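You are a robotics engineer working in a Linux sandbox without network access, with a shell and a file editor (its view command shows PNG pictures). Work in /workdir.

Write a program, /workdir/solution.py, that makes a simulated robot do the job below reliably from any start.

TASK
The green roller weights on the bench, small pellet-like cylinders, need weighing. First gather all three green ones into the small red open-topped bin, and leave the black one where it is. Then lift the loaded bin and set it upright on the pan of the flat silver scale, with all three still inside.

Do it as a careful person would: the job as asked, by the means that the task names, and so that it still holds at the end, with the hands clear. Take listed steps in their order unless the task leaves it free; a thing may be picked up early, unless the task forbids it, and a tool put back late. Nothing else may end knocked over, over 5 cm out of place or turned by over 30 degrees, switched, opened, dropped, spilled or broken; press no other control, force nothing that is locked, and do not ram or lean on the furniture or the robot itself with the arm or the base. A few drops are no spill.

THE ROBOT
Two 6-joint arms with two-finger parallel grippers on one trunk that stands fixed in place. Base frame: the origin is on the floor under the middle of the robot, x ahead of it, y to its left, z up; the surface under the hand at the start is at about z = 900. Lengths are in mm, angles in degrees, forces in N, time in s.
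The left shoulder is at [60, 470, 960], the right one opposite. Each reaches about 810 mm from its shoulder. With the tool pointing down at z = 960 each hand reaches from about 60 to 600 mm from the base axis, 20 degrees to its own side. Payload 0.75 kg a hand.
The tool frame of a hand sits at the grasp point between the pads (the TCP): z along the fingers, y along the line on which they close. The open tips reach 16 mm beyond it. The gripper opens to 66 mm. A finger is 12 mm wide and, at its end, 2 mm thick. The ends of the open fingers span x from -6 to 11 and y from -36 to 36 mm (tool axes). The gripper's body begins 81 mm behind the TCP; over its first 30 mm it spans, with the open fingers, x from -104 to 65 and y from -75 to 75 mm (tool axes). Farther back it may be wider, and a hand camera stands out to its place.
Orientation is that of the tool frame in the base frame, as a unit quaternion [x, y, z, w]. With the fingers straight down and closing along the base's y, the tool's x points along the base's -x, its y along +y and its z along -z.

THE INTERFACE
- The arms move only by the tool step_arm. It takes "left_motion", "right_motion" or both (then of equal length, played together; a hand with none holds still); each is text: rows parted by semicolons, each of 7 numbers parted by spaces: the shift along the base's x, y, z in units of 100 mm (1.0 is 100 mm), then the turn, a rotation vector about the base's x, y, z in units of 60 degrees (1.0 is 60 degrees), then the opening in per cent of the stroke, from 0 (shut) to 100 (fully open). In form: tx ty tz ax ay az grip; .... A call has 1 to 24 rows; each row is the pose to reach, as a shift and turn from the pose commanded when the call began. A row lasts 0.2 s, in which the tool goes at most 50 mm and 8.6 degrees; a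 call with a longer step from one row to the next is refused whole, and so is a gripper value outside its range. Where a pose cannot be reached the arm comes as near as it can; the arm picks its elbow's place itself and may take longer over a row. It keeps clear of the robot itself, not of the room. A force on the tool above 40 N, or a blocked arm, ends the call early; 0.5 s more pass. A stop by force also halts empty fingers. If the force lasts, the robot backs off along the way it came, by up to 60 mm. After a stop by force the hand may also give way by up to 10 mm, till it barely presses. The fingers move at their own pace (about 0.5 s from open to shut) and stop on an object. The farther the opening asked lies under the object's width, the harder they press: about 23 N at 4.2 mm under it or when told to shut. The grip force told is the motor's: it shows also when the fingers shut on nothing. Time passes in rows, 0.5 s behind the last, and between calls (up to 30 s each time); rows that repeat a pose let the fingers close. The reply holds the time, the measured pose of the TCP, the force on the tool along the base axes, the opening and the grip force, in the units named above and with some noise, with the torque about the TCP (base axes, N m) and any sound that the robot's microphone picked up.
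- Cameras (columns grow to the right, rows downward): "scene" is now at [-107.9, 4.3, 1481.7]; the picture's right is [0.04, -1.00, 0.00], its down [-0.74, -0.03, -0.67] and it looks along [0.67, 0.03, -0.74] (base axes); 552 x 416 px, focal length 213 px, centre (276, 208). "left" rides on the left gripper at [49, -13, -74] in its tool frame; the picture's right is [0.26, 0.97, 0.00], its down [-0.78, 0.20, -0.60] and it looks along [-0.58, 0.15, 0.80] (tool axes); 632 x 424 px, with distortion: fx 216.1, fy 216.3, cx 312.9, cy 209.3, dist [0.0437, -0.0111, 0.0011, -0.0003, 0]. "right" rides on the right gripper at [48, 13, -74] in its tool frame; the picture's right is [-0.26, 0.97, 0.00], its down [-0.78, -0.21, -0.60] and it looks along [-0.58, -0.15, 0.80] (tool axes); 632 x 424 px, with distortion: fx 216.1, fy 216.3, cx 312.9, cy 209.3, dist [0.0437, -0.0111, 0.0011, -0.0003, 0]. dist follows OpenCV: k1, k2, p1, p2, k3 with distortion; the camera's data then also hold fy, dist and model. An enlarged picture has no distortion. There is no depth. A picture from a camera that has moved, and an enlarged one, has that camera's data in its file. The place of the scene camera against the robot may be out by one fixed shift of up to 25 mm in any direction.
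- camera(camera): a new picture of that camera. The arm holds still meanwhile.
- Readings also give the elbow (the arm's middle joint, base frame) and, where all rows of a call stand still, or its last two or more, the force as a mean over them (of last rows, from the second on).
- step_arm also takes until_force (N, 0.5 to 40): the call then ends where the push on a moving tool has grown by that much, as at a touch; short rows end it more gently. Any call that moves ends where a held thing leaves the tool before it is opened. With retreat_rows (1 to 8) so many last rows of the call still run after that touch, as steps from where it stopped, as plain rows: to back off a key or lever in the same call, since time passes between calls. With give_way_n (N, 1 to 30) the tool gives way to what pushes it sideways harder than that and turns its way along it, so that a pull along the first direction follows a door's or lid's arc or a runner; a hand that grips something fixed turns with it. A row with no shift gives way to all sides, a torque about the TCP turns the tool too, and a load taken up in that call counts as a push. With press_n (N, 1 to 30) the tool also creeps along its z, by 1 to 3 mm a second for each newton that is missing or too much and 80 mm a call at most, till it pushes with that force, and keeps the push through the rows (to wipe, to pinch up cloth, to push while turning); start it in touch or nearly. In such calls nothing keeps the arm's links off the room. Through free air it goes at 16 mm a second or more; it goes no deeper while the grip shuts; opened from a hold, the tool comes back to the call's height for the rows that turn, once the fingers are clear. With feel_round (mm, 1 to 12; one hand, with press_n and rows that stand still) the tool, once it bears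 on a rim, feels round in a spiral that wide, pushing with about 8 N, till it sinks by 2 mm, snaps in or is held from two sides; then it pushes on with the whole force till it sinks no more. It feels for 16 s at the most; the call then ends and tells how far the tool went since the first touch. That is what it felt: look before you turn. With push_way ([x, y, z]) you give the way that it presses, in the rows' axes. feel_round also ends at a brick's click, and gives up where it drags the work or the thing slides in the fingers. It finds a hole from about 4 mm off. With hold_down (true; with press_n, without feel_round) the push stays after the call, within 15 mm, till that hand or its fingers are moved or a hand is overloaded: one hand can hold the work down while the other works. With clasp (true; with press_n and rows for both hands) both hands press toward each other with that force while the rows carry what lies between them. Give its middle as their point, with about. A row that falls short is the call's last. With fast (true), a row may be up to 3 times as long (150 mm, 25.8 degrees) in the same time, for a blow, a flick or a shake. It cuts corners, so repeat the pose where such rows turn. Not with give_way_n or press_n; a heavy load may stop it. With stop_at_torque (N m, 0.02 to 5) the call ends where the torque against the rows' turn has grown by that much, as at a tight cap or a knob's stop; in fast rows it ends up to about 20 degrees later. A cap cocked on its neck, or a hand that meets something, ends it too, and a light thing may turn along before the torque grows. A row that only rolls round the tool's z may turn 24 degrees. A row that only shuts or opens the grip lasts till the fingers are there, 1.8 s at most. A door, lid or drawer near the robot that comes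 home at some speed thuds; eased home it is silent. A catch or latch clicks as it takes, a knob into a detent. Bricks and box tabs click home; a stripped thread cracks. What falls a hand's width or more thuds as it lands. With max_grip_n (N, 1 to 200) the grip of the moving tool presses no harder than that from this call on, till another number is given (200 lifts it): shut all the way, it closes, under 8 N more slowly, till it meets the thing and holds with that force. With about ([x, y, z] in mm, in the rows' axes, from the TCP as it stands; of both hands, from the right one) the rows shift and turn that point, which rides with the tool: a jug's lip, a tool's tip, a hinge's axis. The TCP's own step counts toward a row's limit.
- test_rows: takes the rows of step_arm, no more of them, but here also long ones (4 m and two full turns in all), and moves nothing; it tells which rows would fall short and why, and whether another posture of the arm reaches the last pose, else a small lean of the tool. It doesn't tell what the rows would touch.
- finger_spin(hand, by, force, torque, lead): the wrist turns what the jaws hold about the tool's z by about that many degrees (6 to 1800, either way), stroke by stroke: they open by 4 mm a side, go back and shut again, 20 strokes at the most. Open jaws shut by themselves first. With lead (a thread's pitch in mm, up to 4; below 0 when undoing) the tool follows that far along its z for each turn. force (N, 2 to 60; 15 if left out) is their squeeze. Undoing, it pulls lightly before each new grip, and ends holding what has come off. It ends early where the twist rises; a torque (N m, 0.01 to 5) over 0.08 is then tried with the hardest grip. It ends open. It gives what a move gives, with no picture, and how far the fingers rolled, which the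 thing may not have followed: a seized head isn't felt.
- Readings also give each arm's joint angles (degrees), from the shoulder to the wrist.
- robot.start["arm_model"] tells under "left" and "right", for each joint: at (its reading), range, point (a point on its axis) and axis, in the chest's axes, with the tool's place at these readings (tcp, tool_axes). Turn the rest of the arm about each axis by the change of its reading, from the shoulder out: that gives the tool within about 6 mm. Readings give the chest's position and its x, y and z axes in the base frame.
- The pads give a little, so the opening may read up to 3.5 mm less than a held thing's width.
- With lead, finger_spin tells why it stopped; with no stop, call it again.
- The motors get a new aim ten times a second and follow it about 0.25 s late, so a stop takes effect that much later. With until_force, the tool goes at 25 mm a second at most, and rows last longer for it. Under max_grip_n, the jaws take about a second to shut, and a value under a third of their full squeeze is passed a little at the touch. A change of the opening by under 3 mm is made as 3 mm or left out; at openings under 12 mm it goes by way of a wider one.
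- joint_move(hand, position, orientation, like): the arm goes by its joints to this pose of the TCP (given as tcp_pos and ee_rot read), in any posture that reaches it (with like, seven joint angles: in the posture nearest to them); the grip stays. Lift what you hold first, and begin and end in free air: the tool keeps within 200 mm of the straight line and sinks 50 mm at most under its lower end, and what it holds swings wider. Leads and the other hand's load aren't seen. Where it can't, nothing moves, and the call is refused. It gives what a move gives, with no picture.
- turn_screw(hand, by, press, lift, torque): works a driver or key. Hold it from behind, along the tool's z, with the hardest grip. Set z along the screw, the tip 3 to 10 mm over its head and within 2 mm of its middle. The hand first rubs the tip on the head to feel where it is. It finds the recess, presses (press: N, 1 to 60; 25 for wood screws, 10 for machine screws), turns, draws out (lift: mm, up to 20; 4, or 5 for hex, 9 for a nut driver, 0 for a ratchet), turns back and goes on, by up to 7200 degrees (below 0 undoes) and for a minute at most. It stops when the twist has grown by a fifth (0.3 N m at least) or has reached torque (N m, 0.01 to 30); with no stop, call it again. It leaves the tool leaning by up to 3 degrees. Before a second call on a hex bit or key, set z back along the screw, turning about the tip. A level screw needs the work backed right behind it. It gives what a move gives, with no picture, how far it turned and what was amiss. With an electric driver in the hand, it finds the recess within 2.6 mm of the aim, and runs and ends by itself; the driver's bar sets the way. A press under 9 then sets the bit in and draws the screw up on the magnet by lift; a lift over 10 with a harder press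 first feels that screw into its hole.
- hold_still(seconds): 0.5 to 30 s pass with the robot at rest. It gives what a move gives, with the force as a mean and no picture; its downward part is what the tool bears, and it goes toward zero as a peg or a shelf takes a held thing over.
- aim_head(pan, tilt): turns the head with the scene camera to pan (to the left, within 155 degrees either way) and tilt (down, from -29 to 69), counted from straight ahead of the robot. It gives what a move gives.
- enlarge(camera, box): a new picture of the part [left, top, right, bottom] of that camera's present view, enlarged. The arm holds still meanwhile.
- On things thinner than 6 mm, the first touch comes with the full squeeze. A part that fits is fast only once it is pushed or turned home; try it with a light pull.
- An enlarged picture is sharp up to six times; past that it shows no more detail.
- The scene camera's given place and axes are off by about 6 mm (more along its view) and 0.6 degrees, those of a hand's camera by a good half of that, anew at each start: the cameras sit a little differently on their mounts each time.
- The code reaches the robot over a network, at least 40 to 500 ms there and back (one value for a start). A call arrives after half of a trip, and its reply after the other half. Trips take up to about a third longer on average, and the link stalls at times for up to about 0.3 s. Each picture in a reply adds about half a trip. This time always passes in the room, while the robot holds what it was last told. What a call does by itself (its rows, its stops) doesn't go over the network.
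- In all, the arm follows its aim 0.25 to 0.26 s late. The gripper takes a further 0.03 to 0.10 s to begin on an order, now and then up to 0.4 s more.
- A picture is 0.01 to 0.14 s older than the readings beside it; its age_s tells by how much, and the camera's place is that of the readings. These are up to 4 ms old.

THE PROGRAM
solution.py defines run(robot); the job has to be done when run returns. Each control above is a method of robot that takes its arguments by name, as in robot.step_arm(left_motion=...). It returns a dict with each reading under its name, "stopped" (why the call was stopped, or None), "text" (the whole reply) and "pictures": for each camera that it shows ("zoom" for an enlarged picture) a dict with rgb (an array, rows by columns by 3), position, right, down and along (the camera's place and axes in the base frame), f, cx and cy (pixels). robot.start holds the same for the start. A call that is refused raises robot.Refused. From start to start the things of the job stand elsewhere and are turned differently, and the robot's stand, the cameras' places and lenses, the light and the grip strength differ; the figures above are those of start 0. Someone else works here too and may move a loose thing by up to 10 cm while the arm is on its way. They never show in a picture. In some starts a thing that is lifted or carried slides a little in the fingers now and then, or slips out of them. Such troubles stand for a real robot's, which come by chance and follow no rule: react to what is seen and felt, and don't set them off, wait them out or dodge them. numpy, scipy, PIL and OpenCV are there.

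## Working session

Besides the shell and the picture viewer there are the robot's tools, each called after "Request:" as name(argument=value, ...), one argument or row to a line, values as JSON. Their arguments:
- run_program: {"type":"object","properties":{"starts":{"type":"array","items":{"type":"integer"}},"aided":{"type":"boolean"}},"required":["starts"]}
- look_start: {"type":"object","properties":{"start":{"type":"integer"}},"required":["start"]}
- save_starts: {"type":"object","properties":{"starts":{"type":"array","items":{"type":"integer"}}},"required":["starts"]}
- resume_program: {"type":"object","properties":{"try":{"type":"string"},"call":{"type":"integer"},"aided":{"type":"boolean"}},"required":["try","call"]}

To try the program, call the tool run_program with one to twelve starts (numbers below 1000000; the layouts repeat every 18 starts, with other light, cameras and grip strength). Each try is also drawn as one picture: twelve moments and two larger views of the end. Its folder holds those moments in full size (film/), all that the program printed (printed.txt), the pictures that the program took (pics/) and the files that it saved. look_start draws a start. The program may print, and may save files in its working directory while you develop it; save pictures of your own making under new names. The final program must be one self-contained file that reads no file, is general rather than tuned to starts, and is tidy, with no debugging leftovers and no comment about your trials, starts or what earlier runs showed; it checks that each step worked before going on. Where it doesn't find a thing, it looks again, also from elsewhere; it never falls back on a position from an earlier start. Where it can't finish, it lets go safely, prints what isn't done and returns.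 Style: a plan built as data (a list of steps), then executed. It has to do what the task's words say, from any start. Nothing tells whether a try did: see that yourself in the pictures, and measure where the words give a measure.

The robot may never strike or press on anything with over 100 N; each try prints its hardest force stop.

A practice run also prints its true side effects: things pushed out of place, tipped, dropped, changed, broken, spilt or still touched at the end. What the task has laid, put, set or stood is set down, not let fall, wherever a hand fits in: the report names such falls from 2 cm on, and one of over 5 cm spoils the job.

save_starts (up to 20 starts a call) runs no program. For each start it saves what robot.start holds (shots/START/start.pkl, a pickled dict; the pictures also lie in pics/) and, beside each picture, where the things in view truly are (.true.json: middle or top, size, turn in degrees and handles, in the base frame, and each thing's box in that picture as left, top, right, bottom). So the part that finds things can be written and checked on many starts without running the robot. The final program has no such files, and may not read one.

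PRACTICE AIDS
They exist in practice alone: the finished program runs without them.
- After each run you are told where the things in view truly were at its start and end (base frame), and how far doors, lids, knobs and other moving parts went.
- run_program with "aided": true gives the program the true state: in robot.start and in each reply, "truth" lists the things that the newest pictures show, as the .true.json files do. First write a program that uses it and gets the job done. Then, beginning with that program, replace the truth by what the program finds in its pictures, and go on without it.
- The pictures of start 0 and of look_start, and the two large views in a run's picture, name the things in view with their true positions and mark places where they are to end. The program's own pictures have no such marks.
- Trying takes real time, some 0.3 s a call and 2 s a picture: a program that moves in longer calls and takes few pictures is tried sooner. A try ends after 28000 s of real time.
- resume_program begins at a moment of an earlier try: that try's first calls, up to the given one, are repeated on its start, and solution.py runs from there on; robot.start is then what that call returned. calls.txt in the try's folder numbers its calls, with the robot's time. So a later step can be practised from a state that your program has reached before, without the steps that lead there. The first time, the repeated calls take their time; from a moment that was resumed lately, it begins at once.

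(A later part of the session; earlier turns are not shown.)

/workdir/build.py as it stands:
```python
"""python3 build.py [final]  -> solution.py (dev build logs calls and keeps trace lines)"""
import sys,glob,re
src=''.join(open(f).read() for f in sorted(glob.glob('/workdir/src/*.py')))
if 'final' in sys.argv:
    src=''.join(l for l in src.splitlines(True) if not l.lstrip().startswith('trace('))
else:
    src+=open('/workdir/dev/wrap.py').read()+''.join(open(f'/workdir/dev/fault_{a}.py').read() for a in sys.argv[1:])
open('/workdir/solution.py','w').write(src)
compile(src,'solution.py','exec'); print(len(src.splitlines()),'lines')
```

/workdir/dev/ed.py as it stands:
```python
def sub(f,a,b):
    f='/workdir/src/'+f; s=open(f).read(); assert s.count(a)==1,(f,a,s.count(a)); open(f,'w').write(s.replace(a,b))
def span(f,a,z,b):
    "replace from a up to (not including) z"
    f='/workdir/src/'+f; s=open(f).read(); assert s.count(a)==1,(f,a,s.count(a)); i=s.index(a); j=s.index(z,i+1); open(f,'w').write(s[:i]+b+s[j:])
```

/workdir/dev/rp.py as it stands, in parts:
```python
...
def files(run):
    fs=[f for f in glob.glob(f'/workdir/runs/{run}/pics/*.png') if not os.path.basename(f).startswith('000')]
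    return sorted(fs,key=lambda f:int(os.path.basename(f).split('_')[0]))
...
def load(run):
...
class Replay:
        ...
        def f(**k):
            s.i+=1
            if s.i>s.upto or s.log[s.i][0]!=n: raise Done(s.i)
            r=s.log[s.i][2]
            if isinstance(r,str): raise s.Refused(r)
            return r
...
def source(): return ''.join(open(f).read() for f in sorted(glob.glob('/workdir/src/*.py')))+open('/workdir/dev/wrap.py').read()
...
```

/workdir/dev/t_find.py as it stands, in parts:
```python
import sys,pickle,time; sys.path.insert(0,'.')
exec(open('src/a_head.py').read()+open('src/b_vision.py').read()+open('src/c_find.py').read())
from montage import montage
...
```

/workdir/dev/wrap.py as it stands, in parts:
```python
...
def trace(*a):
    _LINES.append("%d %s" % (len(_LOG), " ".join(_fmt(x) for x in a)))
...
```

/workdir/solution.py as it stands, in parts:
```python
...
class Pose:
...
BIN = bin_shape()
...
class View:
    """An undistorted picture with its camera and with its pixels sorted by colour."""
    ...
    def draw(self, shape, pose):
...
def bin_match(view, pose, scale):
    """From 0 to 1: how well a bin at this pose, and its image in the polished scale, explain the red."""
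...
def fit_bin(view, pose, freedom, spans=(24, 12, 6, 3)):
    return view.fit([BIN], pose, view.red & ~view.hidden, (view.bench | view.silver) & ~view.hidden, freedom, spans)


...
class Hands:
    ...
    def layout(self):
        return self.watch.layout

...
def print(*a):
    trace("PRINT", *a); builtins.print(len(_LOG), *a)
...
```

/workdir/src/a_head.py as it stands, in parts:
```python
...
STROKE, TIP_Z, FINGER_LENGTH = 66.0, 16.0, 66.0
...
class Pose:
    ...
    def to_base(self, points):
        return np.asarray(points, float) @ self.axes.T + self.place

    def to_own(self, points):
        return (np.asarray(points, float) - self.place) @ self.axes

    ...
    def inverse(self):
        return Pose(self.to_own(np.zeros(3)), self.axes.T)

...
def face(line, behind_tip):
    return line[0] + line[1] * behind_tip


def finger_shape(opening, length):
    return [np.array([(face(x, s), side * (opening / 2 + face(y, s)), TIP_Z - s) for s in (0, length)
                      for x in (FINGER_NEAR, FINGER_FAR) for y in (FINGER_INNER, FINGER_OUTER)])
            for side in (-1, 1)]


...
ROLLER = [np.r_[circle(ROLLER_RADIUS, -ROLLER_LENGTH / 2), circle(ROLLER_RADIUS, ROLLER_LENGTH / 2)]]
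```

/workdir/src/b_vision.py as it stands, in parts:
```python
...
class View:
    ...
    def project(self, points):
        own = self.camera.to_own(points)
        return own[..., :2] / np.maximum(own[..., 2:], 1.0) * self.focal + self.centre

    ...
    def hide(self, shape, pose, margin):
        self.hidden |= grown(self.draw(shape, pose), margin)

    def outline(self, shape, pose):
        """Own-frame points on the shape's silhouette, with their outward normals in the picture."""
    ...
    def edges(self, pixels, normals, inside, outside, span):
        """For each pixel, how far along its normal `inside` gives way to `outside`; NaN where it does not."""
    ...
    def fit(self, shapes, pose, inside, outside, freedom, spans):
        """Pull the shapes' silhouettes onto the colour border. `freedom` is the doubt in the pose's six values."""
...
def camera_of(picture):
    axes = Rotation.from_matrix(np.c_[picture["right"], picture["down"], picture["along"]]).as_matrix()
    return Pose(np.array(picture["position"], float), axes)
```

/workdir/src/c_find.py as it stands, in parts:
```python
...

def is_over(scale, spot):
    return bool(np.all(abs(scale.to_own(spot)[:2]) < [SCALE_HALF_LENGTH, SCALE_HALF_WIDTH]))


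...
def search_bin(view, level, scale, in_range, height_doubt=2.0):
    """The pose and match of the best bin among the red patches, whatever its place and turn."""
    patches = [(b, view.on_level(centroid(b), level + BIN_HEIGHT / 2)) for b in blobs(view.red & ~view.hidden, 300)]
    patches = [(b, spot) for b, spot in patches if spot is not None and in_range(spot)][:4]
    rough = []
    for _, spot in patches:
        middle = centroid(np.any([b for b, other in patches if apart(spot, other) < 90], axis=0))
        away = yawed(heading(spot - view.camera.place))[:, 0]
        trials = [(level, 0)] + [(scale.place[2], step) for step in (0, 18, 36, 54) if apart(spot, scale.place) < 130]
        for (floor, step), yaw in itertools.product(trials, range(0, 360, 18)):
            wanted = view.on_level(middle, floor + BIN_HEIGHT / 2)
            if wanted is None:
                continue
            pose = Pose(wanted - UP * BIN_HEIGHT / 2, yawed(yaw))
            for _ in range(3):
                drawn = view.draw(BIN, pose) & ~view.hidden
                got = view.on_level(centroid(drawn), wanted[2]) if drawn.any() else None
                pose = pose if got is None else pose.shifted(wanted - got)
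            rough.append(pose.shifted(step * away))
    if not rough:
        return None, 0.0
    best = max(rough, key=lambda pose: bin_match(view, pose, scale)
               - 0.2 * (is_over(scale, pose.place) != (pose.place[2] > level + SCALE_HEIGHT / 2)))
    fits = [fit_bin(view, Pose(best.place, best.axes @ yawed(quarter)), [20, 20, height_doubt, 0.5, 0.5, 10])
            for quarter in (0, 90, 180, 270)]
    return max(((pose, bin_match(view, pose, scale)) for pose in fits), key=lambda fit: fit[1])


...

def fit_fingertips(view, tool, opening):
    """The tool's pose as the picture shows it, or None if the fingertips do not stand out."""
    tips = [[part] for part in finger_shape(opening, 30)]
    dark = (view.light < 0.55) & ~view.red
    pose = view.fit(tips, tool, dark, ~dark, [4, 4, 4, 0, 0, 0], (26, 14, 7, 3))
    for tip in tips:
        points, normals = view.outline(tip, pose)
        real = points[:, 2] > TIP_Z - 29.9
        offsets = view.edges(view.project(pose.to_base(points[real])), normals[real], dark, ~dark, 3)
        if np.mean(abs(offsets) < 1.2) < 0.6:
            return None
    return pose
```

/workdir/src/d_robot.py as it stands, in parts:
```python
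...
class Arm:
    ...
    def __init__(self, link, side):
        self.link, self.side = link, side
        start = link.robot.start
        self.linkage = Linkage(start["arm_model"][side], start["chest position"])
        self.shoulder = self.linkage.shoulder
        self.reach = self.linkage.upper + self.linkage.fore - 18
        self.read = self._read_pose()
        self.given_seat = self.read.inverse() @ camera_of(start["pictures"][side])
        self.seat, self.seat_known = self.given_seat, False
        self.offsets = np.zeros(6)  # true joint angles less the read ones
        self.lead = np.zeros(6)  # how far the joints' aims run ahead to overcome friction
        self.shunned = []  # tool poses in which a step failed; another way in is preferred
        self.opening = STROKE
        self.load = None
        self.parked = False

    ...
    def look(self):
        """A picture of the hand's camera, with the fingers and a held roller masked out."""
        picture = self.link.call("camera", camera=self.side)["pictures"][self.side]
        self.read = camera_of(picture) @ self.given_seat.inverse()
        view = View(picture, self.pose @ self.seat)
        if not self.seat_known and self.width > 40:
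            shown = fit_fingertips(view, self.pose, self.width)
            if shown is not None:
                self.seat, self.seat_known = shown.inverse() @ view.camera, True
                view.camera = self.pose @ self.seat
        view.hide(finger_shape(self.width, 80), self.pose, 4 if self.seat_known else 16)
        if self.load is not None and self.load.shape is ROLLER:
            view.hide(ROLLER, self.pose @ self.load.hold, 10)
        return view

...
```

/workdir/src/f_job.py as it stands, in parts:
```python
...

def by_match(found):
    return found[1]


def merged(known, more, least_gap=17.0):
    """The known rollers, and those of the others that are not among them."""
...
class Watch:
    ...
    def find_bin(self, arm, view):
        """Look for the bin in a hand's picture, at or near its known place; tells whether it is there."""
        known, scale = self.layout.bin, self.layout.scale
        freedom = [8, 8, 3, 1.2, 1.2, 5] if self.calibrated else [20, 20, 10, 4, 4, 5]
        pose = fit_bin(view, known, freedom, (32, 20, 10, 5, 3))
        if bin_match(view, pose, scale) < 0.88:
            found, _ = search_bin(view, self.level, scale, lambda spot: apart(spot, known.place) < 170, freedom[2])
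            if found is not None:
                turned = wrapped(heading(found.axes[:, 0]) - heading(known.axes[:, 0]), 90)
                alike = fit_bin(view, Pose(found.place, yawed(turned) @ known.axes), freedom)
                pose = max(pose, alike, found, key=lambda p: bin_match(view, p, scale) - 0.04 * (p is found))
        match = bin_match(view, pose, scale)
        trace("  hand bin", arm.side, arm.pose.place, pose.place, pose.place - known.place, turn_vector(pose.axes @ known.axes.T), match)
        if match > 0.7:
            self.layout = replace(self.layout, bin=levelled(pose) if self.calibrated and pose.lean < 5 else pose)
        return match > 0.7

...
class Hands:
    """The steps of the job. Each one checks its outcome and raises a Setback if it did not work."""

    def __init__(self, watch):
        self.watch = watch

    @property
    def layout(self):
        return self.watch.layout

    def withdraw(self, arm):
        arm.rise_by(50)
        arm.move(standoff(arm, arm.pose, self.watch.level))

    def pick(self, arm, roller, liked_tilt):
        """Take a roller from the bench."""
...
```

View /workdir/m1.png

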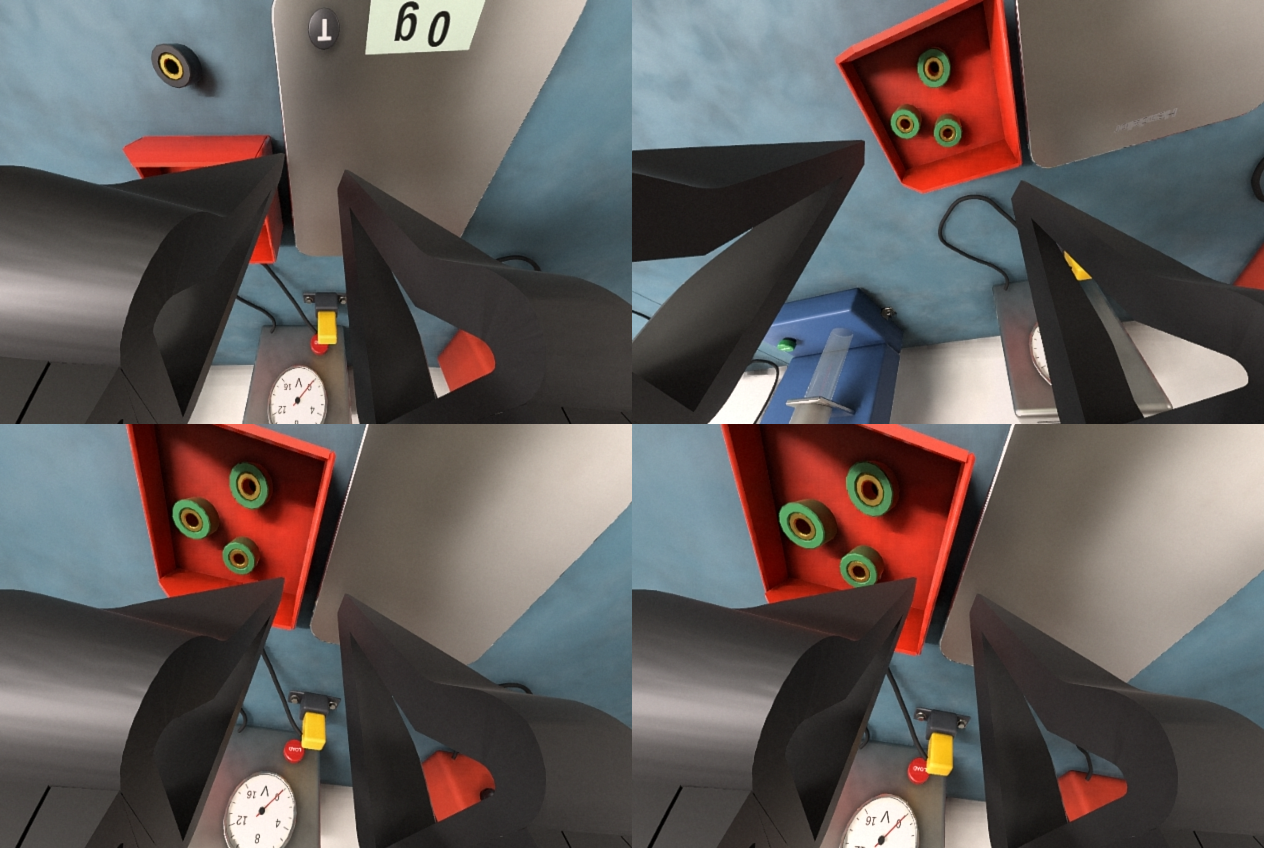

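```bash
cd /workdir && cat > dev/t_fb.py <<'E'
"""replay a run up to a call and save the inputs of every find_bin"""
import sys,pickle,glob,builtins,types; sys.path.insert(0,'/workdir/dev')
from rp import *
from multiprocessing import Pool
def one(run):
    m=types.ModuleType('sol'); sys.modules['sol']=m; g=m.__dict__
    exec(open(f'/workdir/runs/{run}/solution.py').read(),g); g['print']=lambda *a:None
    rp=Replay(run); out=[]; P=lambda p:(p.place,p.axes); f=g['Watch'].find_bin
    def n(self,arm,view):
        k=self.layout.bin; r=f(self,arm,view)
        out.append(dict(run=run,call=rp.i,camera=P(view.camera),hidden=np.packbits(view.hidden),known=P(k),scale=P(self.layout.scale),level=self.level,calibrated=self.calibrated,got=P(self.layout.bin),ok=r,side=arm.side)); return r
    g['Watch'].find_bin=n
    try: g['_run'](rp)
    except Done as e: builtins.print(run,'ended at',e)
    return out
if __name__=='__main__':
    runs=sorted(os.path.basename(d) for d in glob.glob(f'/workdir/runs/{sys.argv[1]}_*'))
    with Pool(2) as p: res=sum(p.map(one,runs,1),[])
    pickle.dump(res,open(f'/workdir/dev/fb_{sys.argv[1]}.pkl','wb')); builtins.print(len(res))
E
time OMP_NUM_THREADS=1 python3 dev/t_fb.py 011
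cat > dev/t_fb2.py <<'E'
import sys,pickle,builtins; sys.path.insert(0,'/workdir/dev')
from rp import *
exec(source()); P=builtins.print
def view_of(d):
    r=load(d['run'])[1][d['call']][2]; v=View(r['pictures'][d['side']],Pose(*d['camera']))
    v.hidden=np.unpackbits(d['hidden'])[:v.hidden.size].reshape(v.size)>0; return v
def show(v,poses):
    im=v.rgb.astype(np.uint8)[...,::-1].copy(); im[v.hidden]//=3
    for p,c in zip(poses,[(0,255,0),(255,255,0),(0,255,255),(255,0,255)]):
        cs,_=cv2.findContours(v.draw(BIN,p).astype(np.uint8),cv2.RETR_LIST,cv2.CHAIN_APPROX_NONE); cv2.drawContours(im,cs,-1,c,1)
    m=np.zeros_like(im); m[v.bench]=(120,60,0); m[v.silver]=(150,150,150); m[v.reddish]=(90,0,140); m[v.red]=(0,0,255); m[v.green]=(0,200,0); m[v.brass]=(0,200,200); m[v.hidden]//=3
    return np.hstack([im,m])
if __name__=='__main__':
    D=pickle.load(open(f'/workdir/dev/fb_{sys.argv[1]}.pkl','rb')); ims=[]
    for a in sys.argv[2:]:
        s,c=a.split(':'); d=next(d for d in D if d['run'].endswith('start'+s) and d['call']==int(c))
        v=view_of(d); k=Pose(*d['known']); sc=Pose(*d['scale']); f=fit_bin(v,k,[8,8,3,1.2,1.2,5],(32,20,10,5,3)); got=Pose(*d['got'])
        P(a,[(p.place.round(1),round(bin_match(v,p,sc),3)) for p in (k,f,got)]); ims.append(show(v,[k,f,got]))
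    cv2.imwrite('/workdir/m1.png',np.vstack(ims))
E
python3 dev/t_fb2.py 011 77:191 77:194
```

```text
186
77:191 [(array([427.4, 215.9, 900.7]), np.float64(0.87)), (array([425.7, 213.7, 899.4]), np.float64(0.903)), (array([425.7, 213.7, 899.4]), np.float64(0.903))]
77:194 [(array([425.7, 213.7, 899.4]), np.float64(0.846)), (array([426. , 213.2, 899.7]), np.float64(0.859)), (array([408.3, 212.6, 898.3]), np.float64(0.87))]
real	2m10.377s
user	4m1.631s
sys	0m1.922s
```

View /workdir/m1.png

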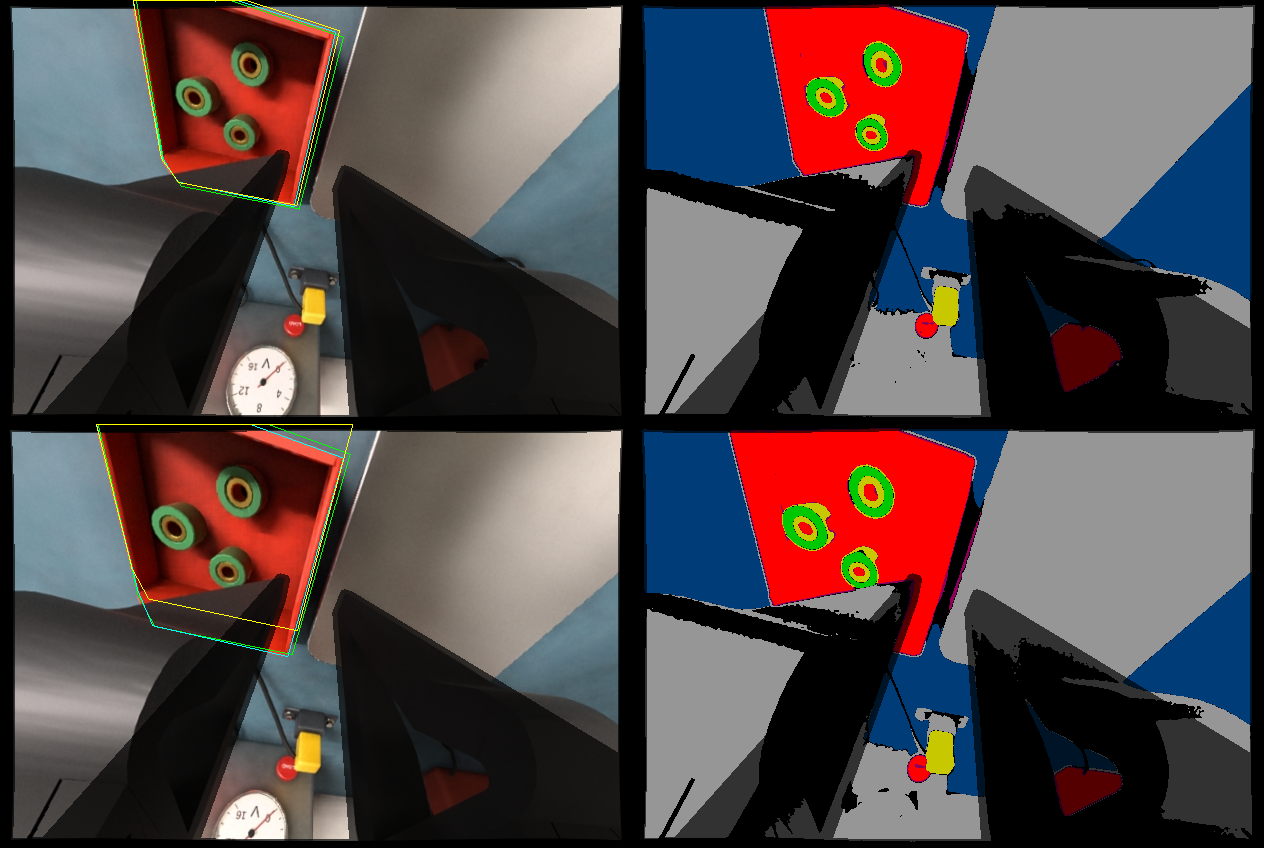

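```bash
cd /workdir && python3 - <<'E'
import sys,pickle,builtins,glob; sys.path.insert(0,'/workdir/dev')
from rp import *
exec(source()); P=builtins.print
for d in sorted(glob.glob('runs/0[01][0189]*')):
    try: start,log=pickle.load(open(d+'/log.pkl','rb'))
    except Exception: continue
    out=[]
    for side in ('left','right'):
        tool=Pose(np.array(start[side+'_tcp_pos']),Rotation.from_quat(start[side+'_ee_rot']).as_matrix())
        seat=tool.inverse()@camera_of(start['pictures'][side])
        out.append((seat.place.round(0),[round(seat.to_own(np.concatenate(finger_shape(w,80)))[:,2].min()) for w in (2,25,66)]))
    P(d[5:],*out)
E
```

```text
008_start36 (array([ 49., -12., -73.]), [17, 15, 12]) (array([ 48.,  13., -74.]), [18, 16, 13])
008_start38 (array([ 49., -14., -74.]), [17, 16, 12]) (array([ 49.,  13., -74.]), [18, 16, 13])
008_start40 (array([ 49., -13., -74.]), [18, 16, 13]) (array([ 49.,  13., -74.]), [17, 16, 12])
008_start41 (array([ 49., -13., -74.]), [18, 16, 13]) (array([ 48.,  12., -74.]), [18, 16, 13])
008_start44 (array([ 49., -13., -74.]), [18, 16, 13]) (array([ 49.,  13., -74.]), [18, 16, 13])
008_start46 (array([ 49., -14., -74.]), [18, 16, 13]) (array([ 49.,  13., -74.]), [18, 16, 13])
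008_start47 (array([ 49., -12., -73.]), [17, 15, 12]) (array([ 49.,  13., -74.]), [18, 16, 13])
008_start48 (array([ 48., -13., -74.]), [17, 15, 12]) (array([ 48.,  13., -74.]), [17, 16, 13])
008_start50 (array([ 48., -12., -74.]), [17, 15, 12]) (array([ 48.,  13., -74.]), [17, 16, 13])
008_start51 (array([ 49., -13., -74.]), [18, 16, 13]) (array([ 49.,  13., -74.]), [18, 16, 13])
008_start52 (array([ 49., -12., -74.]), [18, 16, 13]) (array([ 48.,  13., -74.]), [18, 16, 13])
008_start53 (array([ 48., -13., -74.]), [17, 15, 12]) (array([ 49.,  13., -74.]), [18, 16, 13])
009_start41 (array([ 49., -13., -74.]), [18, 16, 13]) (array([ 48.,  12., -74.]), [18, 16, 13])
009_start50 (array([ 48., -12., -74.]), [17, 15, 12]) (array([ 48.,  13., -74.]), [17, 16, 13])
009_start55 (array([ 48., -12., -74.]), [17, 15, 12]) (array([ 48.,  13., -74.]), [17, 15, 12])
009_start57 (array([ 49., -12., -74.]), [18, 16, 13]) (array([ 49.,  13., -74.]), [18, 16, 13])
009_start60 (array([ 49., -14., -74.]), [18, 16, 13]) (array([ 49.,  13., -74.]), [18, 16, 13])
009_start61 (array([ 48., -13., -74.]), [17, 15, 12]) (array([ 49.,  13., -74.]), [18, 16, 13])
009_start63 (array([ 49., -13., -74.]), [18, 16, 13]) (array([ 49.,  13., -74.]), [18, 16, 13])
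009_start67 (array([ 48., -13., -73.]), [17, 15, 12]) (array([ 49.,  13., -73.]), [18, 16, 13])
010_start54 (array([ 48., -13., -74.]), [17, 15, 12]) (array([ 48.,  13., -74.]), [17, 15, 12])
010_start56 (array([ 49., -12., -74.]), [18, 16, 13]) (array([ 49.,  13., -74.]), [18, 16, 13])
010_start58 (array([ 48., -13., -74.]), [17, 15, 12]) (array([ 49.,  13., -74.]), [18, 16, 13])
010_start62 (array([ 48., -13., -74.]), [17, 15, 12]) (array([ 49.,  13., -74.]), [18, 16, 13])
010_start66 (array([ 49., -13., -73.]), [17, 16, 12]) (array([ 48.,  13., -74.]), [17, 15, 12])
010_start68 (array([ 49., -14., -74.]), [18, 16, 13]) (array([ 49.,  13., -74.]), [18, 16, 13])
011_start70 (array([ 48., -13., -74.]), [17, 16, 13]) (array([ 49.,  13., -74.]), [18, 16, 13])
011_start71 (array([ 48., -13., -74.]), [17, 15, 12]) (array([ 49.,  13., -74.]), [18, 16, 13])
011_start73 (array([ 48., -13., -74.]), [17, 15, 12]) (array([ 49.,  13., -74.]), [17, 16, 13])
011_start77 (array([ 48., -13., -74.]), [17, 15, 12]) (array([ 49.,  12., -74.]), [18, 16, 13])
011_start78 (array([ 49., -13., -73.]), [17, 16, 13]) (array([ 48.,  13., -74.]), [17, 15, 12])
011_start82 (array([ 48., -12., -74.]), [17, 16, 12]) (array([ 49.,  13., -74.]), [18, 16, 13])
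```

```bash
cd /workdir && cat > dev/t_seat.py <<'E'
import sys,pickle,glob,builtins,types; sys.path.insert(0,'/workdir/dev')
from rp import *
exec(source()); P=builtins.print
def one(run):
    start,log=pickle.load(open(f'/workdir/runs/{run}/log.pkl','rb')); fs=iter(files(run)); out={}
    width={s:66. for s in ('left','right')}
    for i,(n,k,r) in enumerate(log[:60]):
        if not isinstance(r,dict): continue
        for s in width: width[s]=r.get(s+'_grip_width') or width[s]
        for c,p in r['pictures'].items():
            f=next(fs)
            if c in width and width[c]>40 and len(out.get(c,[]))<3:
                p['rgb']=cv2.imread(f)[...,::-1].copy()
                tool=Pose(np.array(start[c+'_tcp_pos']),Rotation.from_quat(start[c+'_ee_rot']).as_matrix())
                seat=tool.inverse()@camera_of(start['pictures'][c])
                v=View(p,seat); sh=fit_fingertips(v,Pose(np.zeros(3)),width[c])
                out.setdefault(c,[]).append(None if sh is None else (-sh.place).round(1).tolist())
    return run+' '+' '.join(f'{c[0]} {v}' for c,v in sorted(out.items()))
from multiprocessing import Pool
runs=sorted(os.path.basename(d) for p in sys.argv[1:] for d in glob.glob(f'/workdir/runs/{p}_*'))
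with Pool(2) as p: P('\n'.join(p.map(one,runs,1)))
E
OMP_NUM_THREADS=1 python3 dev/t_seat.py 009 010 011
```

```text
009_start41 l [[1.6, 2.9, 0.2], [1.7, 3.0, 0.1], [1.7, 3.0, 0.2]] r [[3.2, 2.9, 1.4], [3.2, 2.8, 1.3]]
009_start50 l [[2.8, -2.5, -4.0], [2.7, -2.4, -3.9], [2.8, -2.4, -4.0]] r [[4.2, 3.2, 1.1], [4.2, 3.2, 1.2]]
009_start55 l [[2.9, -2.0, 0.5], [2.9, -2.0, 0.6], [2.9, -2.0, 0.7]] r [[-1.9, 0.6, -3.6], [-2.0, 0.7, -3.5], [-1.9, 0.7, -3.8]]
009_start57 l [[-3.9, -0.9, 4.7], [-4.0, -0.9, 4.8], [-4.0, -0.9, 4.8]] r [[1.0, -3.3, -0.6], [0.8, -3.2, 0.3], [1.0, -3.3, -0.3]]
009_start60 l [[2.0, -0.3, -4.3], [2.0, -0.3, -4.2], [2.0, -0.2, -4.1]] r [[-0.6, -1.0, 2.0], [-0.7, -1.0, 2.1], [-0.6, -0.9, 1.9]]
009_start61 l [None] r [[0.0, -0.7, 4.9], [-0.0, -0.7, 4.8], [-0.1, -0.7, 4.9]]
009_start63 l [None, None] r [[-7.4, -1.5, 4.1], [-7.3, -1.5, 4.1], None]
009_start67 l [None, None, None] r [[-4.7, -4.3, 0.6], [-4.7, -4.3, 0.7], None]
010_start54 l [[-0.7, 3.0, 5.7], None, [-0.6, 3.0, 5.6]] r [[-2.9, -2.2, 4.1], None, [-2.8, -2.2, 3.7]]
010_start56 l [[-4.7, -1.1, 1.2], None, [-4.7, -1.0, 1.3]] r [[2.0, -0.2, -1.6], [2.0, -0.2, -1.7], [2.0, -0.2, -1.8]]
010_start58 l [[1.9, -1.4, -0.0], [1.9, -1.4, -0.3], [1.8, -1.3, 0.1]] r [[3.5, 2.7, -3.7], None, [3.5, 2.7, -3.8]]
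010_start62 l [[2.0, -1.0, -0.5], [2.0, -1.0, -0.6], [2.0, -1.0, -0.4]] r [[0.5, -3.7, 2.9], [0.2, -3.7, 3.7], [0.5, -3.6, 2.7]]
010_start66 l [[-2.0, 0.1, 3.4], [-2.0, 0.1, 3.5], [-2.0, 0.1, 3.4]] r [[2.3, -0.7, -3.5], [2.2, -0.6, -3.2], [2.3, -0.7, -3.5]]
010_start68 l [[-1.2, 2.1, -0.9], [-1.2, 2.1, -1.3], [-1.2, 2.1, -1.3]] r [[1.0, -0.1, -2.8], [0.9, -0.1, -3.0]]
011_start70 l [[0.8, 1.5, 3.7], [0.8, 1.5, 3.4], [0.8, 1.5, 3.4]] r [[0.1, -1.5, 3.6], [0.0, -1.5, 3.7]]
011_start71 l [[3.6, 1.5, 0.8], [3.7, 1.6, 0.8], [3.6, 1.5, 0.9]] r [[-3.8, 0.8, 6.7], [-3.8, 0.7, 6.4], [-3.9, 0.7, 6.6]]
011_start73 l [[2.1, 0.4, 1.4], [2.1, 0.4, 1.2], [2.0, 0.4, 1.6]] r [[0.3, -1.7, 6.4], [0.2, -1.7, 6.7], [0.3, -1.8, 6.5]]
011_start77 l [[-4.0, 3.4, 8.0], [-4.0, 3.4, 8.0], [-3.9, 3.4, 8.1]] r [[-9.7, -0.1, 7.8], [-9.8, -0.2, 8.0]]
011_start78 l [None, [3.8, 1.3, -6.5], [3.8, 1.3, -6.6]] r [[4.0, 0.9, -2.5], [3.9, 0.9, -2.5], None]
011_start82 l [[2.8, -1.2, -1.5], [2.7, -1.2, -1.2], [2.7, -1.2, -0.9]] r [[-1.7, -1.9, 9.0], None, [-1.7, -2.0, 9.0]]
```

```bash
cd /workdir && python3 - <<'E'
import sys; sys.path.insert(0,'dev')
from ed import *
sub('a_head.py',"""    return [np.array([(face(x, s), side * (opening / 2 + face(y, s)), TIP_Z - s) for s in (0, length)
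""","""    return [np.array([(face(x, s), side * (opening / 2 + face(y, s)), TIP_Z - s) for s in np.linspace(0, length, 17)
""")
E
cat > dev/t_seat2.py <<'E'
import sys,pickle,glob,builtins,types; sys.path.insert(0,'/workdir/dev')
from rp import *
exec(source()); P=builtins.print
def one(run):
    start,log=pickle.load(open(f'/workdir/runs/{run}/log.pkl','rb')); fs=iter(files(run)); out={'left':'','right':''}
    width={s:66. for s in ('left','right')}; got={'left':[],'right':[]}
    for i,(n,k,r) in enumerate(log):
        if not isinstance(r,dict): continue
        for s in width:
            w=r.get(s+'_grip_width') or width[s]
            if w<27 and width[s]>=27 and len(out[s])<12: out[s]+='G'
            width[s]=w
        for c,p in r['pictures'].items():
            f=next(fs)
            if c in width and width[c]>40 and len(out[c])<12:
                p['rgb']=cv2.imread(f)[...,::-1].copy()
                tool=Pose(np.array(start[c+'_tcp_pos']),Rotation.from_quat(start[c+'_ee_rot']).as_matrix())
                seat=tool.inverse()@camera_of(start['pictures'][c])
                v=View(p,seat); sh=fit_fingertips(v,Pose(np.zeros(3)),width[c])
                out[c]+='.' if sh is None else 'y'
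                if sh is not None: got[c].append(-sh.place)
    return run+' '+' '.join(f'{c[0]} {v:13s}'+(str(np.ptp(got[c],axis=0).max().round(1)) if got[c] else '') for c,v in sorted(out.items()))
from multiprocessing import Pool
runs=sorted(os.path.basename(d) for p in sys.argv[1:] for d in glob.glob(f'/workdir/runs/{p}_*'))
with Pool(2) as p: P('\n'.join(p.map(one,runs,1)))
E
time OMP_NUM_THREADS=1 python3 dev/t_seat2.py 008 009 010 011
```

```text
008_start36 l yyyyyyyyyGyy 0.8 r y.yyyyyyGyyy 1.3
008_start38 l yyyyyyyyyGyy 1.9 r y.y.         0.7
008_start40 l .yy.yyyyyGyy 1.5 r yy.yyyy.G    1.0
008_start41 l yyyyyyyy.Gyy 1.1 r yy           0.0
008_start44 l yyy.yyy..Gyy 1.0 r yyyyyyyyGyyy 1.2
008_start46 l yyyy.yyyyGyy 1.3 r y.yyyyy.G    1.0
008_start47 l yyy.y....Gy. 2.4 r yy           0.3
008_start48 l y.yyyyyyyGyy 1.0 r yyyyyyyyG    1.0
008_start50 l yyyyyyyyy.Gy 1.0 r yyyyyyGyyy.G 0.8
008_start51 l y.y.yy...Gyy 2.2 r y.yyyy..G    1.1
008_start52 l yyy.yy...Gyy 0.7 r yyyyyyG      1.0
008_start53 l yyyyGGy      0.1 r yyyyyyyy.Gyy 0.6
009_start41 l yyy.yyyy.Gyy 1.3 r yy           0.1
009_start50 l yyyyyyyy.Gyy 1.1 r yyyyyyG      0.7
009_start55 l yyyyyyyy.Gyy 1.7 r yyyyyyyyGyyy 1.1
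009_start57 l yyy.yyy..Gyy 1.7 r yyyyyyyyGyyy 1.2
009_start60 l yyy.yGyy     0.2 r yyyyyyyy.Gyy 1.4
009_start61 l .yyGyGyy     0.3 r yyyyyyyy.Gyy 0.8
009_start63 l ..yGyy       0.3 r yy.yyyyyyyyG 1.1
009_start67 l ....yGy.     0.5 r yy.yyyyyyy.G 1.8
010_start54 l y.y.yyyyyyGG 0.6 r y.yyyyyyGyyy 0.5
010_start56 l y.yyyyyy..GG 2.2 r yyyyyyyyG    0.7
010_start58 l yyy.yy.y..GG 1.4 r y.yyyyyyG    0.7
010_start62 l yyyyyyyy..GG 2.7 r yyyyyyyyGyyy 1.3
010_start66 l yyyyyyyyyyGG 1.0 r yyyyyyyyG    1.2
010_start68 l yyyyyyyyy.GG 0.9 r yyyyy.Gyyy.G 0.9
011_start70 l yyy.yyyyyy.. 0.7 r yyyyyyG      0.4
011_start71 l yyyyyGGGy    0.3 r yyyyyyyyyyyG 0.4
011_start73 l yyyyyyyyyyyG 1.6 r yyyyyyyy.Gyy 1.0
011_start77 l yyyyyyyyyyyy 0.9 r yy           0.3
011_start78 l .yy.yGGGy    0.1 r yy.yyyyyyy.G 0.4
011_start82 l .yy.y.y.yyy. 1.6 r y.yyyyy.G    0.7
real	0m26.604s
user	0m50.734s
sys	0m1.204s
```

```bash
cd /workdir && cat > dev/t_seat3.py <<'E'
import sys,pickle,glob,builtins,types; sys.path.insert(0,'/workdir/dev')
from rp import *
exec(source()); P=builtins.print
ims=[]
for a in sys.argv[1:]:
    run,c,idx=a.split(':'); start,log,names=load(run)
    pics=[start['pictures'][c]]+[r['pictures'][c] for n,k,r in log[1:] if isinstance(r,dict) and c in r['pictures']]
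    tool=Pose(np.array(start[c+'_tcp_pos']),Rotation.from_quat(start[c+'_ee_rot']).as_matrix())
    seat=tool.inverse()@camera_of(start['pictures'][c])
    for i in idx.split(','):
        v=View(pics[int(i)],seat); tips=[[p] for p in finger_shape(66,30)]; dark=(v.light<0.55)&~v.red
        pose=v.fit(tips,Pose(np.zeros(3)),dark,~dark,[4,4,4,0,0,0],(26,14,7,3))
        P(run,c,i,-pose.place.round(1),fit_fingertips(v,Pose(np.zeros(3)),66) is not None)
        im=v.rgb.astype(np.uint8)[...,::-1].copy(); im[dark]=im[dark]//2+np.uint8([60,0,0])
        cs,_=cv2.findContours(v.draw(finger_shape(66,30),pose).astype(np.uint8),cv2.RETR_LIST,cv2.CHAIN_APPROX_NONE); cv2.drawContours(im,cs,-1,(0,255,0),1)
        ims.append(im[60:340])
if len(ims)%2: ims.append(ims[0]*0)
cv2.imwrite('/workdir/m1.png',np.vstack([np.hstack(ims[i:i+2]) for i in range(0,len(ims),2)]))
E
python3 dev/t_seat3.py 009_start67:left:0,1,2,3 009_start63:left:0,1
```

```text
009_start67 left 0 [-1.5  2.5  1.3] False
009_start67 left 1 [-3.3  1.6  6.5] False
009_start67 left 2 [-1.5  2.5  1.7] False
009_start67 left 3 [-1.6  2.4  0.3] False
009_start63 left 0 [-1.1 -1.6  2.7] False
009_start63 left 1 [-0.6 -1.4  1.4] False
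```

View /workdir/m1.png

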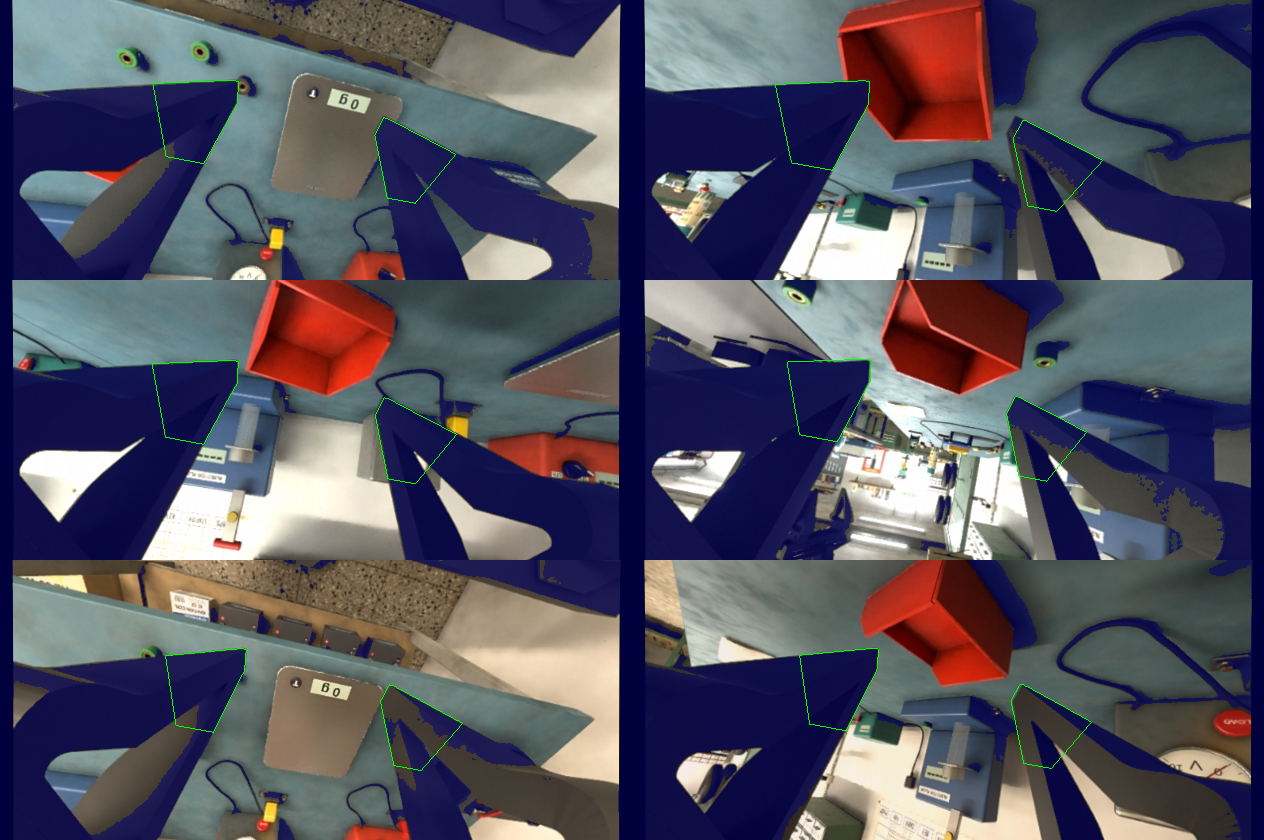

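```bash
cd /workdir && python3 - <<'E'
import sys; sys.path.insert(0,'dev')
from ed import *
span('c_find.py','def fit_fingertips(view, tool, opening):','    return pose\n','''def fit_fingertips(view, tool, opening):
    """The tool's pose as the picture shows it, or None if the fingertips do not stand out."""
    tips = [[part] for part in finger_shape(opening, 30)]

    def stands_out(tip, pose, dark):
        points, normals = view.outline(tip, pose)
        real = points[:, 2] > TIP_Z - 29.9
        offsets = view.edges(view.project(pose.to_base(points[real])), normals[real], dark, ~dark, 3)
        return np.mean(abs(offsets) < 1.2) >= 0.6
    for shade in (view.light < 0.55, (view.light < 0.9) & ~view.bench, view.light < 0.4, view.light < 0.75):
        dark = shade & ~view.red
        pose = view.fit(tips, tool, dark, ~dark, [4, 4, 4, 0, 0, 0], (26, 14, 7, 3))
        if all(stands_out(tip, pose, dark) for tip in tips):
            return pose
XXX''')
sub('c_find.py','XXX    return pose\n','    return None\n')
E
tail -22 src/c_find.py; OMP_NUM_THREADS=1 python3 dev/t_seat2.py 008 009 010 011
```

```text
def fit_roller(view, pose, freedom):
    """Refine a roller's place by its silhouette, whose size tells the distance."""
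    body = ndimage.binary_fill_holes(view.green | view.brass) & ~view.hidden
    spin = 10 if is_lying(pose) else 0
    return view.fit([ROLLER], pose, body, (view.bench | view.silver) & ~view.hidden, [*freedom, 0, 0, spin], (8, 4, 2))


def fit_fingertips(view, tool, opening):
    """The tool's pose as the picture shows it, or None if the fingertips do not stand out."""
    tips = [[part] for part in finger_shape(opening, 30)]

    def stands_out(tip, pose, dark):
        points, normals = view.outline(tip, pose)
        real = points[:, 2] > TIP_Z - 29.9
        offsets = view.edges(view.project(pose.to_base(points[real])), normals[real], dark, ~dark, 3)
        return np.mean(abs(offsets) < 1.2) >= 0.6
    for shade in (view.light < 0.55, (view.light < 0.9) & ~view.bench, view.light < 0.4, view.light < 0.75):
        dark = shade & ~view.red
        pose = view.fit(tips, tool, dark, ~dark, [4, 4, 4, 0, 0, 0], (26, 14, 7, 3))
        if all(stands_out(tip, pose, dark) for tip in tips):
            return pose
    return None
008_start36 l yyyyyyyyyGyy 0.8 r yyyyyyyyGyyy 1.3
008_start38 l yyyyyyyyyGyy 1.9 r y.yy         0.7
008_start40 l yyyyyyyyyGyy 1.5 r yyyyyyy.G    1.0
008_start41 l yyyyyyyy.Gyy 1.1 r yy           0.0
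008_start44 l yyy.yyyyyGyy 1.0 r yyyyyyyyGyyy 1.2
008_start46 l yyyy.yyyyGyy 1.3 r yyyyyyyyG    1.0
008_start47 l yyyyyyyy.Gyy 22.2 r yy           0.3
008_start48 l yyyyyyyyyGyy 1.0 r yyyyyyyyG    1.0
008_start50 l yyyyyyyyy.Gy 1.0 r yyyyyyGyyyyG 1.1
008_start51 l y.yyyyyy.Gyy 2.3 r y.yyyy..G    1.1
008_start52 l yyyyyyyyyGyy 2.0 r yyyyyyG      1.0
008_start53 l yyyyGGy      0.1 r yyyyyyyyyGyy 0.6
009_start41 l yyy.yyyy.Gyy 1.3 r yy           0.1
009_start50 l yyyyyyyy.Gyy 1.1 r yyyyyyG      0.7
009_start55 l yyyyyyyyyGyy 1.7 r yyyyyyyyGyyy 1.1
009_start57 l yyyyyyyyyGyy 1.7 r yyyyyyyyGyyy 1.2
009_start60 l yyyyyGyy     0.2 r yyyyyyyyyGyy 1.4
009_start61 l yyyGyGyy     0.4 r yyyyyyyyyGyy 0.8
009_start63 l yyyGyy       0.4 r yyyyyyyyyyyG 1.1
009_start67 l y...yGyy     1.0 r yy.yyyyyyy.G 1.8
010_start54 l yyyyyyyyyyGG 0.6 r yyyyyyyyGyyy 0.5
010_start56 l y.yyyyyyy.GG 2.2 r yyyyyyyyG    0.7
010_start58 l yyyyyyyyyyGG 2.0 r yyyyyyyyG    0.7
010_start62 l yyyyyyyyyyGG 2.7 r yyyyyyyyGyyy 1.3
010_start66 l yyyyyyyyyyGG 1.0 r yyyyyyyyG    1.2
010_start68 l yyyyyyyyy.GG 0.9 r yyyyyyGyyyyG 0.9
011_start70 l yyy.yyyyyyyy 0.7 r yyyyyyG      0.4
011_start71 l yyyyyGGGy    0.3 r yyyyyyyyyyyG 0.4
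011_start73 l yyyyyyyyyyyG 1.6 r yyyyyyyy.Gyy 1.0
011_start77 l yyyyyyyyyyyy 0.9 r yy           0.3
011_start78 l yyyyyGGGy    0.3 r yyyyyyyyyyyG 0.7
011_start82 l yyyyy.y.yyy. 1.6 r y.yyyyyyG    0.7
```

```bash
cd /workdir && python3 - <<'E'
import sys; sys.path.insert(0,'dev')
from ed import *
s=open('src/c_find.py').read(); i=s.index('def fit_fingertips')
open('src/c_find.py','w').write(s[:i]+'''def fit_fingertips(view, tool, opening):
    """The tool's pose as the picture shows it, and the share of each fingertip's outline that bears it out."""
    tips, fits = [[part] for part in finger_shape(opening, 30)], []

    def share(tip, pose, dark):
        points, normals = view.outline(tip, pose)
        real = points[:, 2] > TIP_Z - 29.9
        offsets = view.edges(view.project(pose.to_base(points[real])), normals[real], dark, ~dark, 3)
        return np.mean(abs(offsets) < 1.2)
    for shade in (view.light < 0.4, view.light < 0.55, view.light < 0.75, (view.light < 0.9) & ~view.bench):
        dark = shade & ~view.red
        pose = view.fit(tips, tool, dark, ~dark, [4, 4, 4, 0, 0, 0], (26, 14, 7, 3))
        fits.append((pose, min(share(tip, pose, dark) for tip in tips)))
    return max(fits, key=by_match)
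''')
sub('f_job.py','''def by_match(found):
    return found[1]


''','')
sub('c_find.py','def is_over(scale, spot):','''def by_match(found):
    return found[1]


def is_over(scale, spot):''')
sub('c_find.py',"for pose in fits), key=lambda fit: fit[1])","for pose in fits), key=by_match)")
E
cat > dev/t_seat4.py <<'E'
import sys,pickle,glob,builtins,types,time; sys.path.insert(0,'/workdir/dev')
from rp import *
exec(source()); P=builtins.print
def one(run):
    start,log=pickle.load(open(f'/workdir/runs/{run}/log.pkl','rb')); fs=iter(files(run))
    width={s:66. for s in ('left','right')}; got={'left':[],'right':[]}
    def do(c,p):
        tool=Pose(np.array(start[c+'_tcp_pos']),Rotation.from_quat(start[c+'_ee_rot']).as_matrix())
        seat=tool.inverse()@camera_of(start['pictures'][c])
        sh,m=fit_fingertips(View(p,seat),Pose(np.zeros(3)),width[c]); got[c].append(np.r_[-sh.place,m,width[c]])
    for c in got: do(c,start['pictures'][c])
    for i,(n,k,r) in enumerate(log):
        if not isinstance(r,dict): continue
        for s in width: width[s]=r.get(s+'_grip_width') or width[s]
        for c,p in r['pictures'].items():
            f=next(fs)
            if c in width and width[c]>40 and len(got[c])<12:
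                p['rgb']=cv2.imread(f)[...,::-1].copy(); do(c,p)
    out=[]
    for c,g in got.items():
        g=np.array(g); med=np.median(g[g[:,3]>=0.6,:3],axis=0)
        out+=[(np.linalg.norm(x[:3]-med),x[3],x[4],i,np.linalg.norm(med)) for i,x in enumerate(g)]
    return out
from multiprocessing import Pool
runs=sorted(os.path.basename(d) for p in sys.argv[1:] for d in glob.glob(f'/workdir/runs/{p}_*'))
t=time.time()
with Pool(2) as p: R=np.array(sum(p.map(one,runs,1),[]))
P(len(R),(time.time()-t)*2/len(R),'largest seat shift',R[:,4].max())
for a in np.arange(0.2,1.0,0.1):
    for name,s in (('all',R),('start',R[R[:,3]==0])):
        s=s[(s[:,1]>=a)&(s[:,1]<a+0.1+(a>0.85))]
        if len(s): P(round(a,1),name,len(s),np.percentile(s[:,0],[50,90,100]).round(1))
E
OMP_NUM_THREADS=1 python3 dev/t_seat4.py 008 009 010 011
```

```text
650 0.22809561289273775 largest seat shift 12.457769298079581
0.4 all 5 [5.2 8.1 8.5]
0.5 all 23 [0.6 1.2 5.7]
0.6 all 43 [0.2 0.7 2.5]
0.6 start 2 [0.2 0.4 0.4]
0.7 all 85 [0.2 0.7 1.3]
0.8 all 155 [0.3 0.7 1.4]
0.8 start 7 [0.1 0.4 0.7]
0.9 all 339 [0.3 0.8 1.5]
0.9 start 55 [0.3 0.7 1.1]
```

```bash
cd /workdir && python3 - <<'E'
import sys; sys.path.insert(0,'dev')
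from ed import *
sub('d_robot.py',"        self.seat, self.seat_known = self.given_seat, False\n",
"        self.seat, self.seat_match = self.given_seat, 0.55\n        self._learn_seat(start[\"pictures\"][side])\n")
span('d_robot.py',"        view = View(picture, self.pose @ self.seat)\n","        if self.load is not None and self.load.shape is ROLLER:",
'''        self._learn_seat(picture)
        view = View(picture, self.pose @ self.seat)
        view.hide(finger_shape(self.width, 80), self.pose, 4)
''')
sub('d_robot.py','''    @property
    def width(self):''','''    def _learn_seat(self, picture):
        """Find how the camera sits by the open fingertips in its picture, unless a clear picture has told it."""
        if self.seat_match < 0.8 and self.width > 40:
            shown, match = fit_fingertips(View(picture, self.given_seat), Pose(np.zeros(3)), self.width)
            trace("  seat", self.side, shown.place, match)
            if match > self.seat_match:
                self.seat, self.seat_match = shown.inverse() @ self.given_seat, match

    @property
    def width(self):''')
sub('f_job.py',"pose = max(pose, alike, found, key=lambda p: bin_match(view, p, scale) - 0.04 * (p is found))",
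"""options = ((pose, 0.0), (alike, 0.03), (found, 0.06))
                pose, _ = max(((p, bin_match(view, p, scale) - doubt) for p, doubt in options), key=by_match)""")
E
grep -n "seat" src/*.py; python3 build.py
```

```text
src/d_robot.py:59:    """One arm. Its joints' true zeros and its camera's true seat are learnt from pictures."""
src/d_robot.py:68:        self.given_seat = self.read.inverse() @ camera_of(start["pictures"][side])
src/d_robot.py:69:        self.seat, self.seat_match = self.given_seat, 0.55
src/d_robot.py:70:        self._learn_seat(start["pictures"][side])
src/d_robot.py:83:    def _learn_seat(self, picture):
src/d_robot.py:85:        if self.seat_match < 0.8 and self.width > 40:
src/d_robot.py:86:            shown, match = fit_fingertips(View(picture, self.given_seat), Pose(np.zeros(3)), self.width)
src/d_robot.py:87:            trace("  seat", self.side, shown.place, match)
src/d_robot.py:88:            if match > self.seat_match:
src/d_robot.py:89:                self.seat, self.seat_match = shown.inverse() @ self.given_seat, match
src/d_robot.py:247:        self.read = camera_of(picture) @ self.given_seat.inverse()
src/d_robot.py:248:        self._learn_seat(picture)
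src/d_robot.py:249:        view = View(picture, self.pose @ self.seat)
src/e_plan.py:132:            unseen = layout.bin_between(roller.place, grip.backed_off(24).to_base(arm.seat.place))
1720 lines
```

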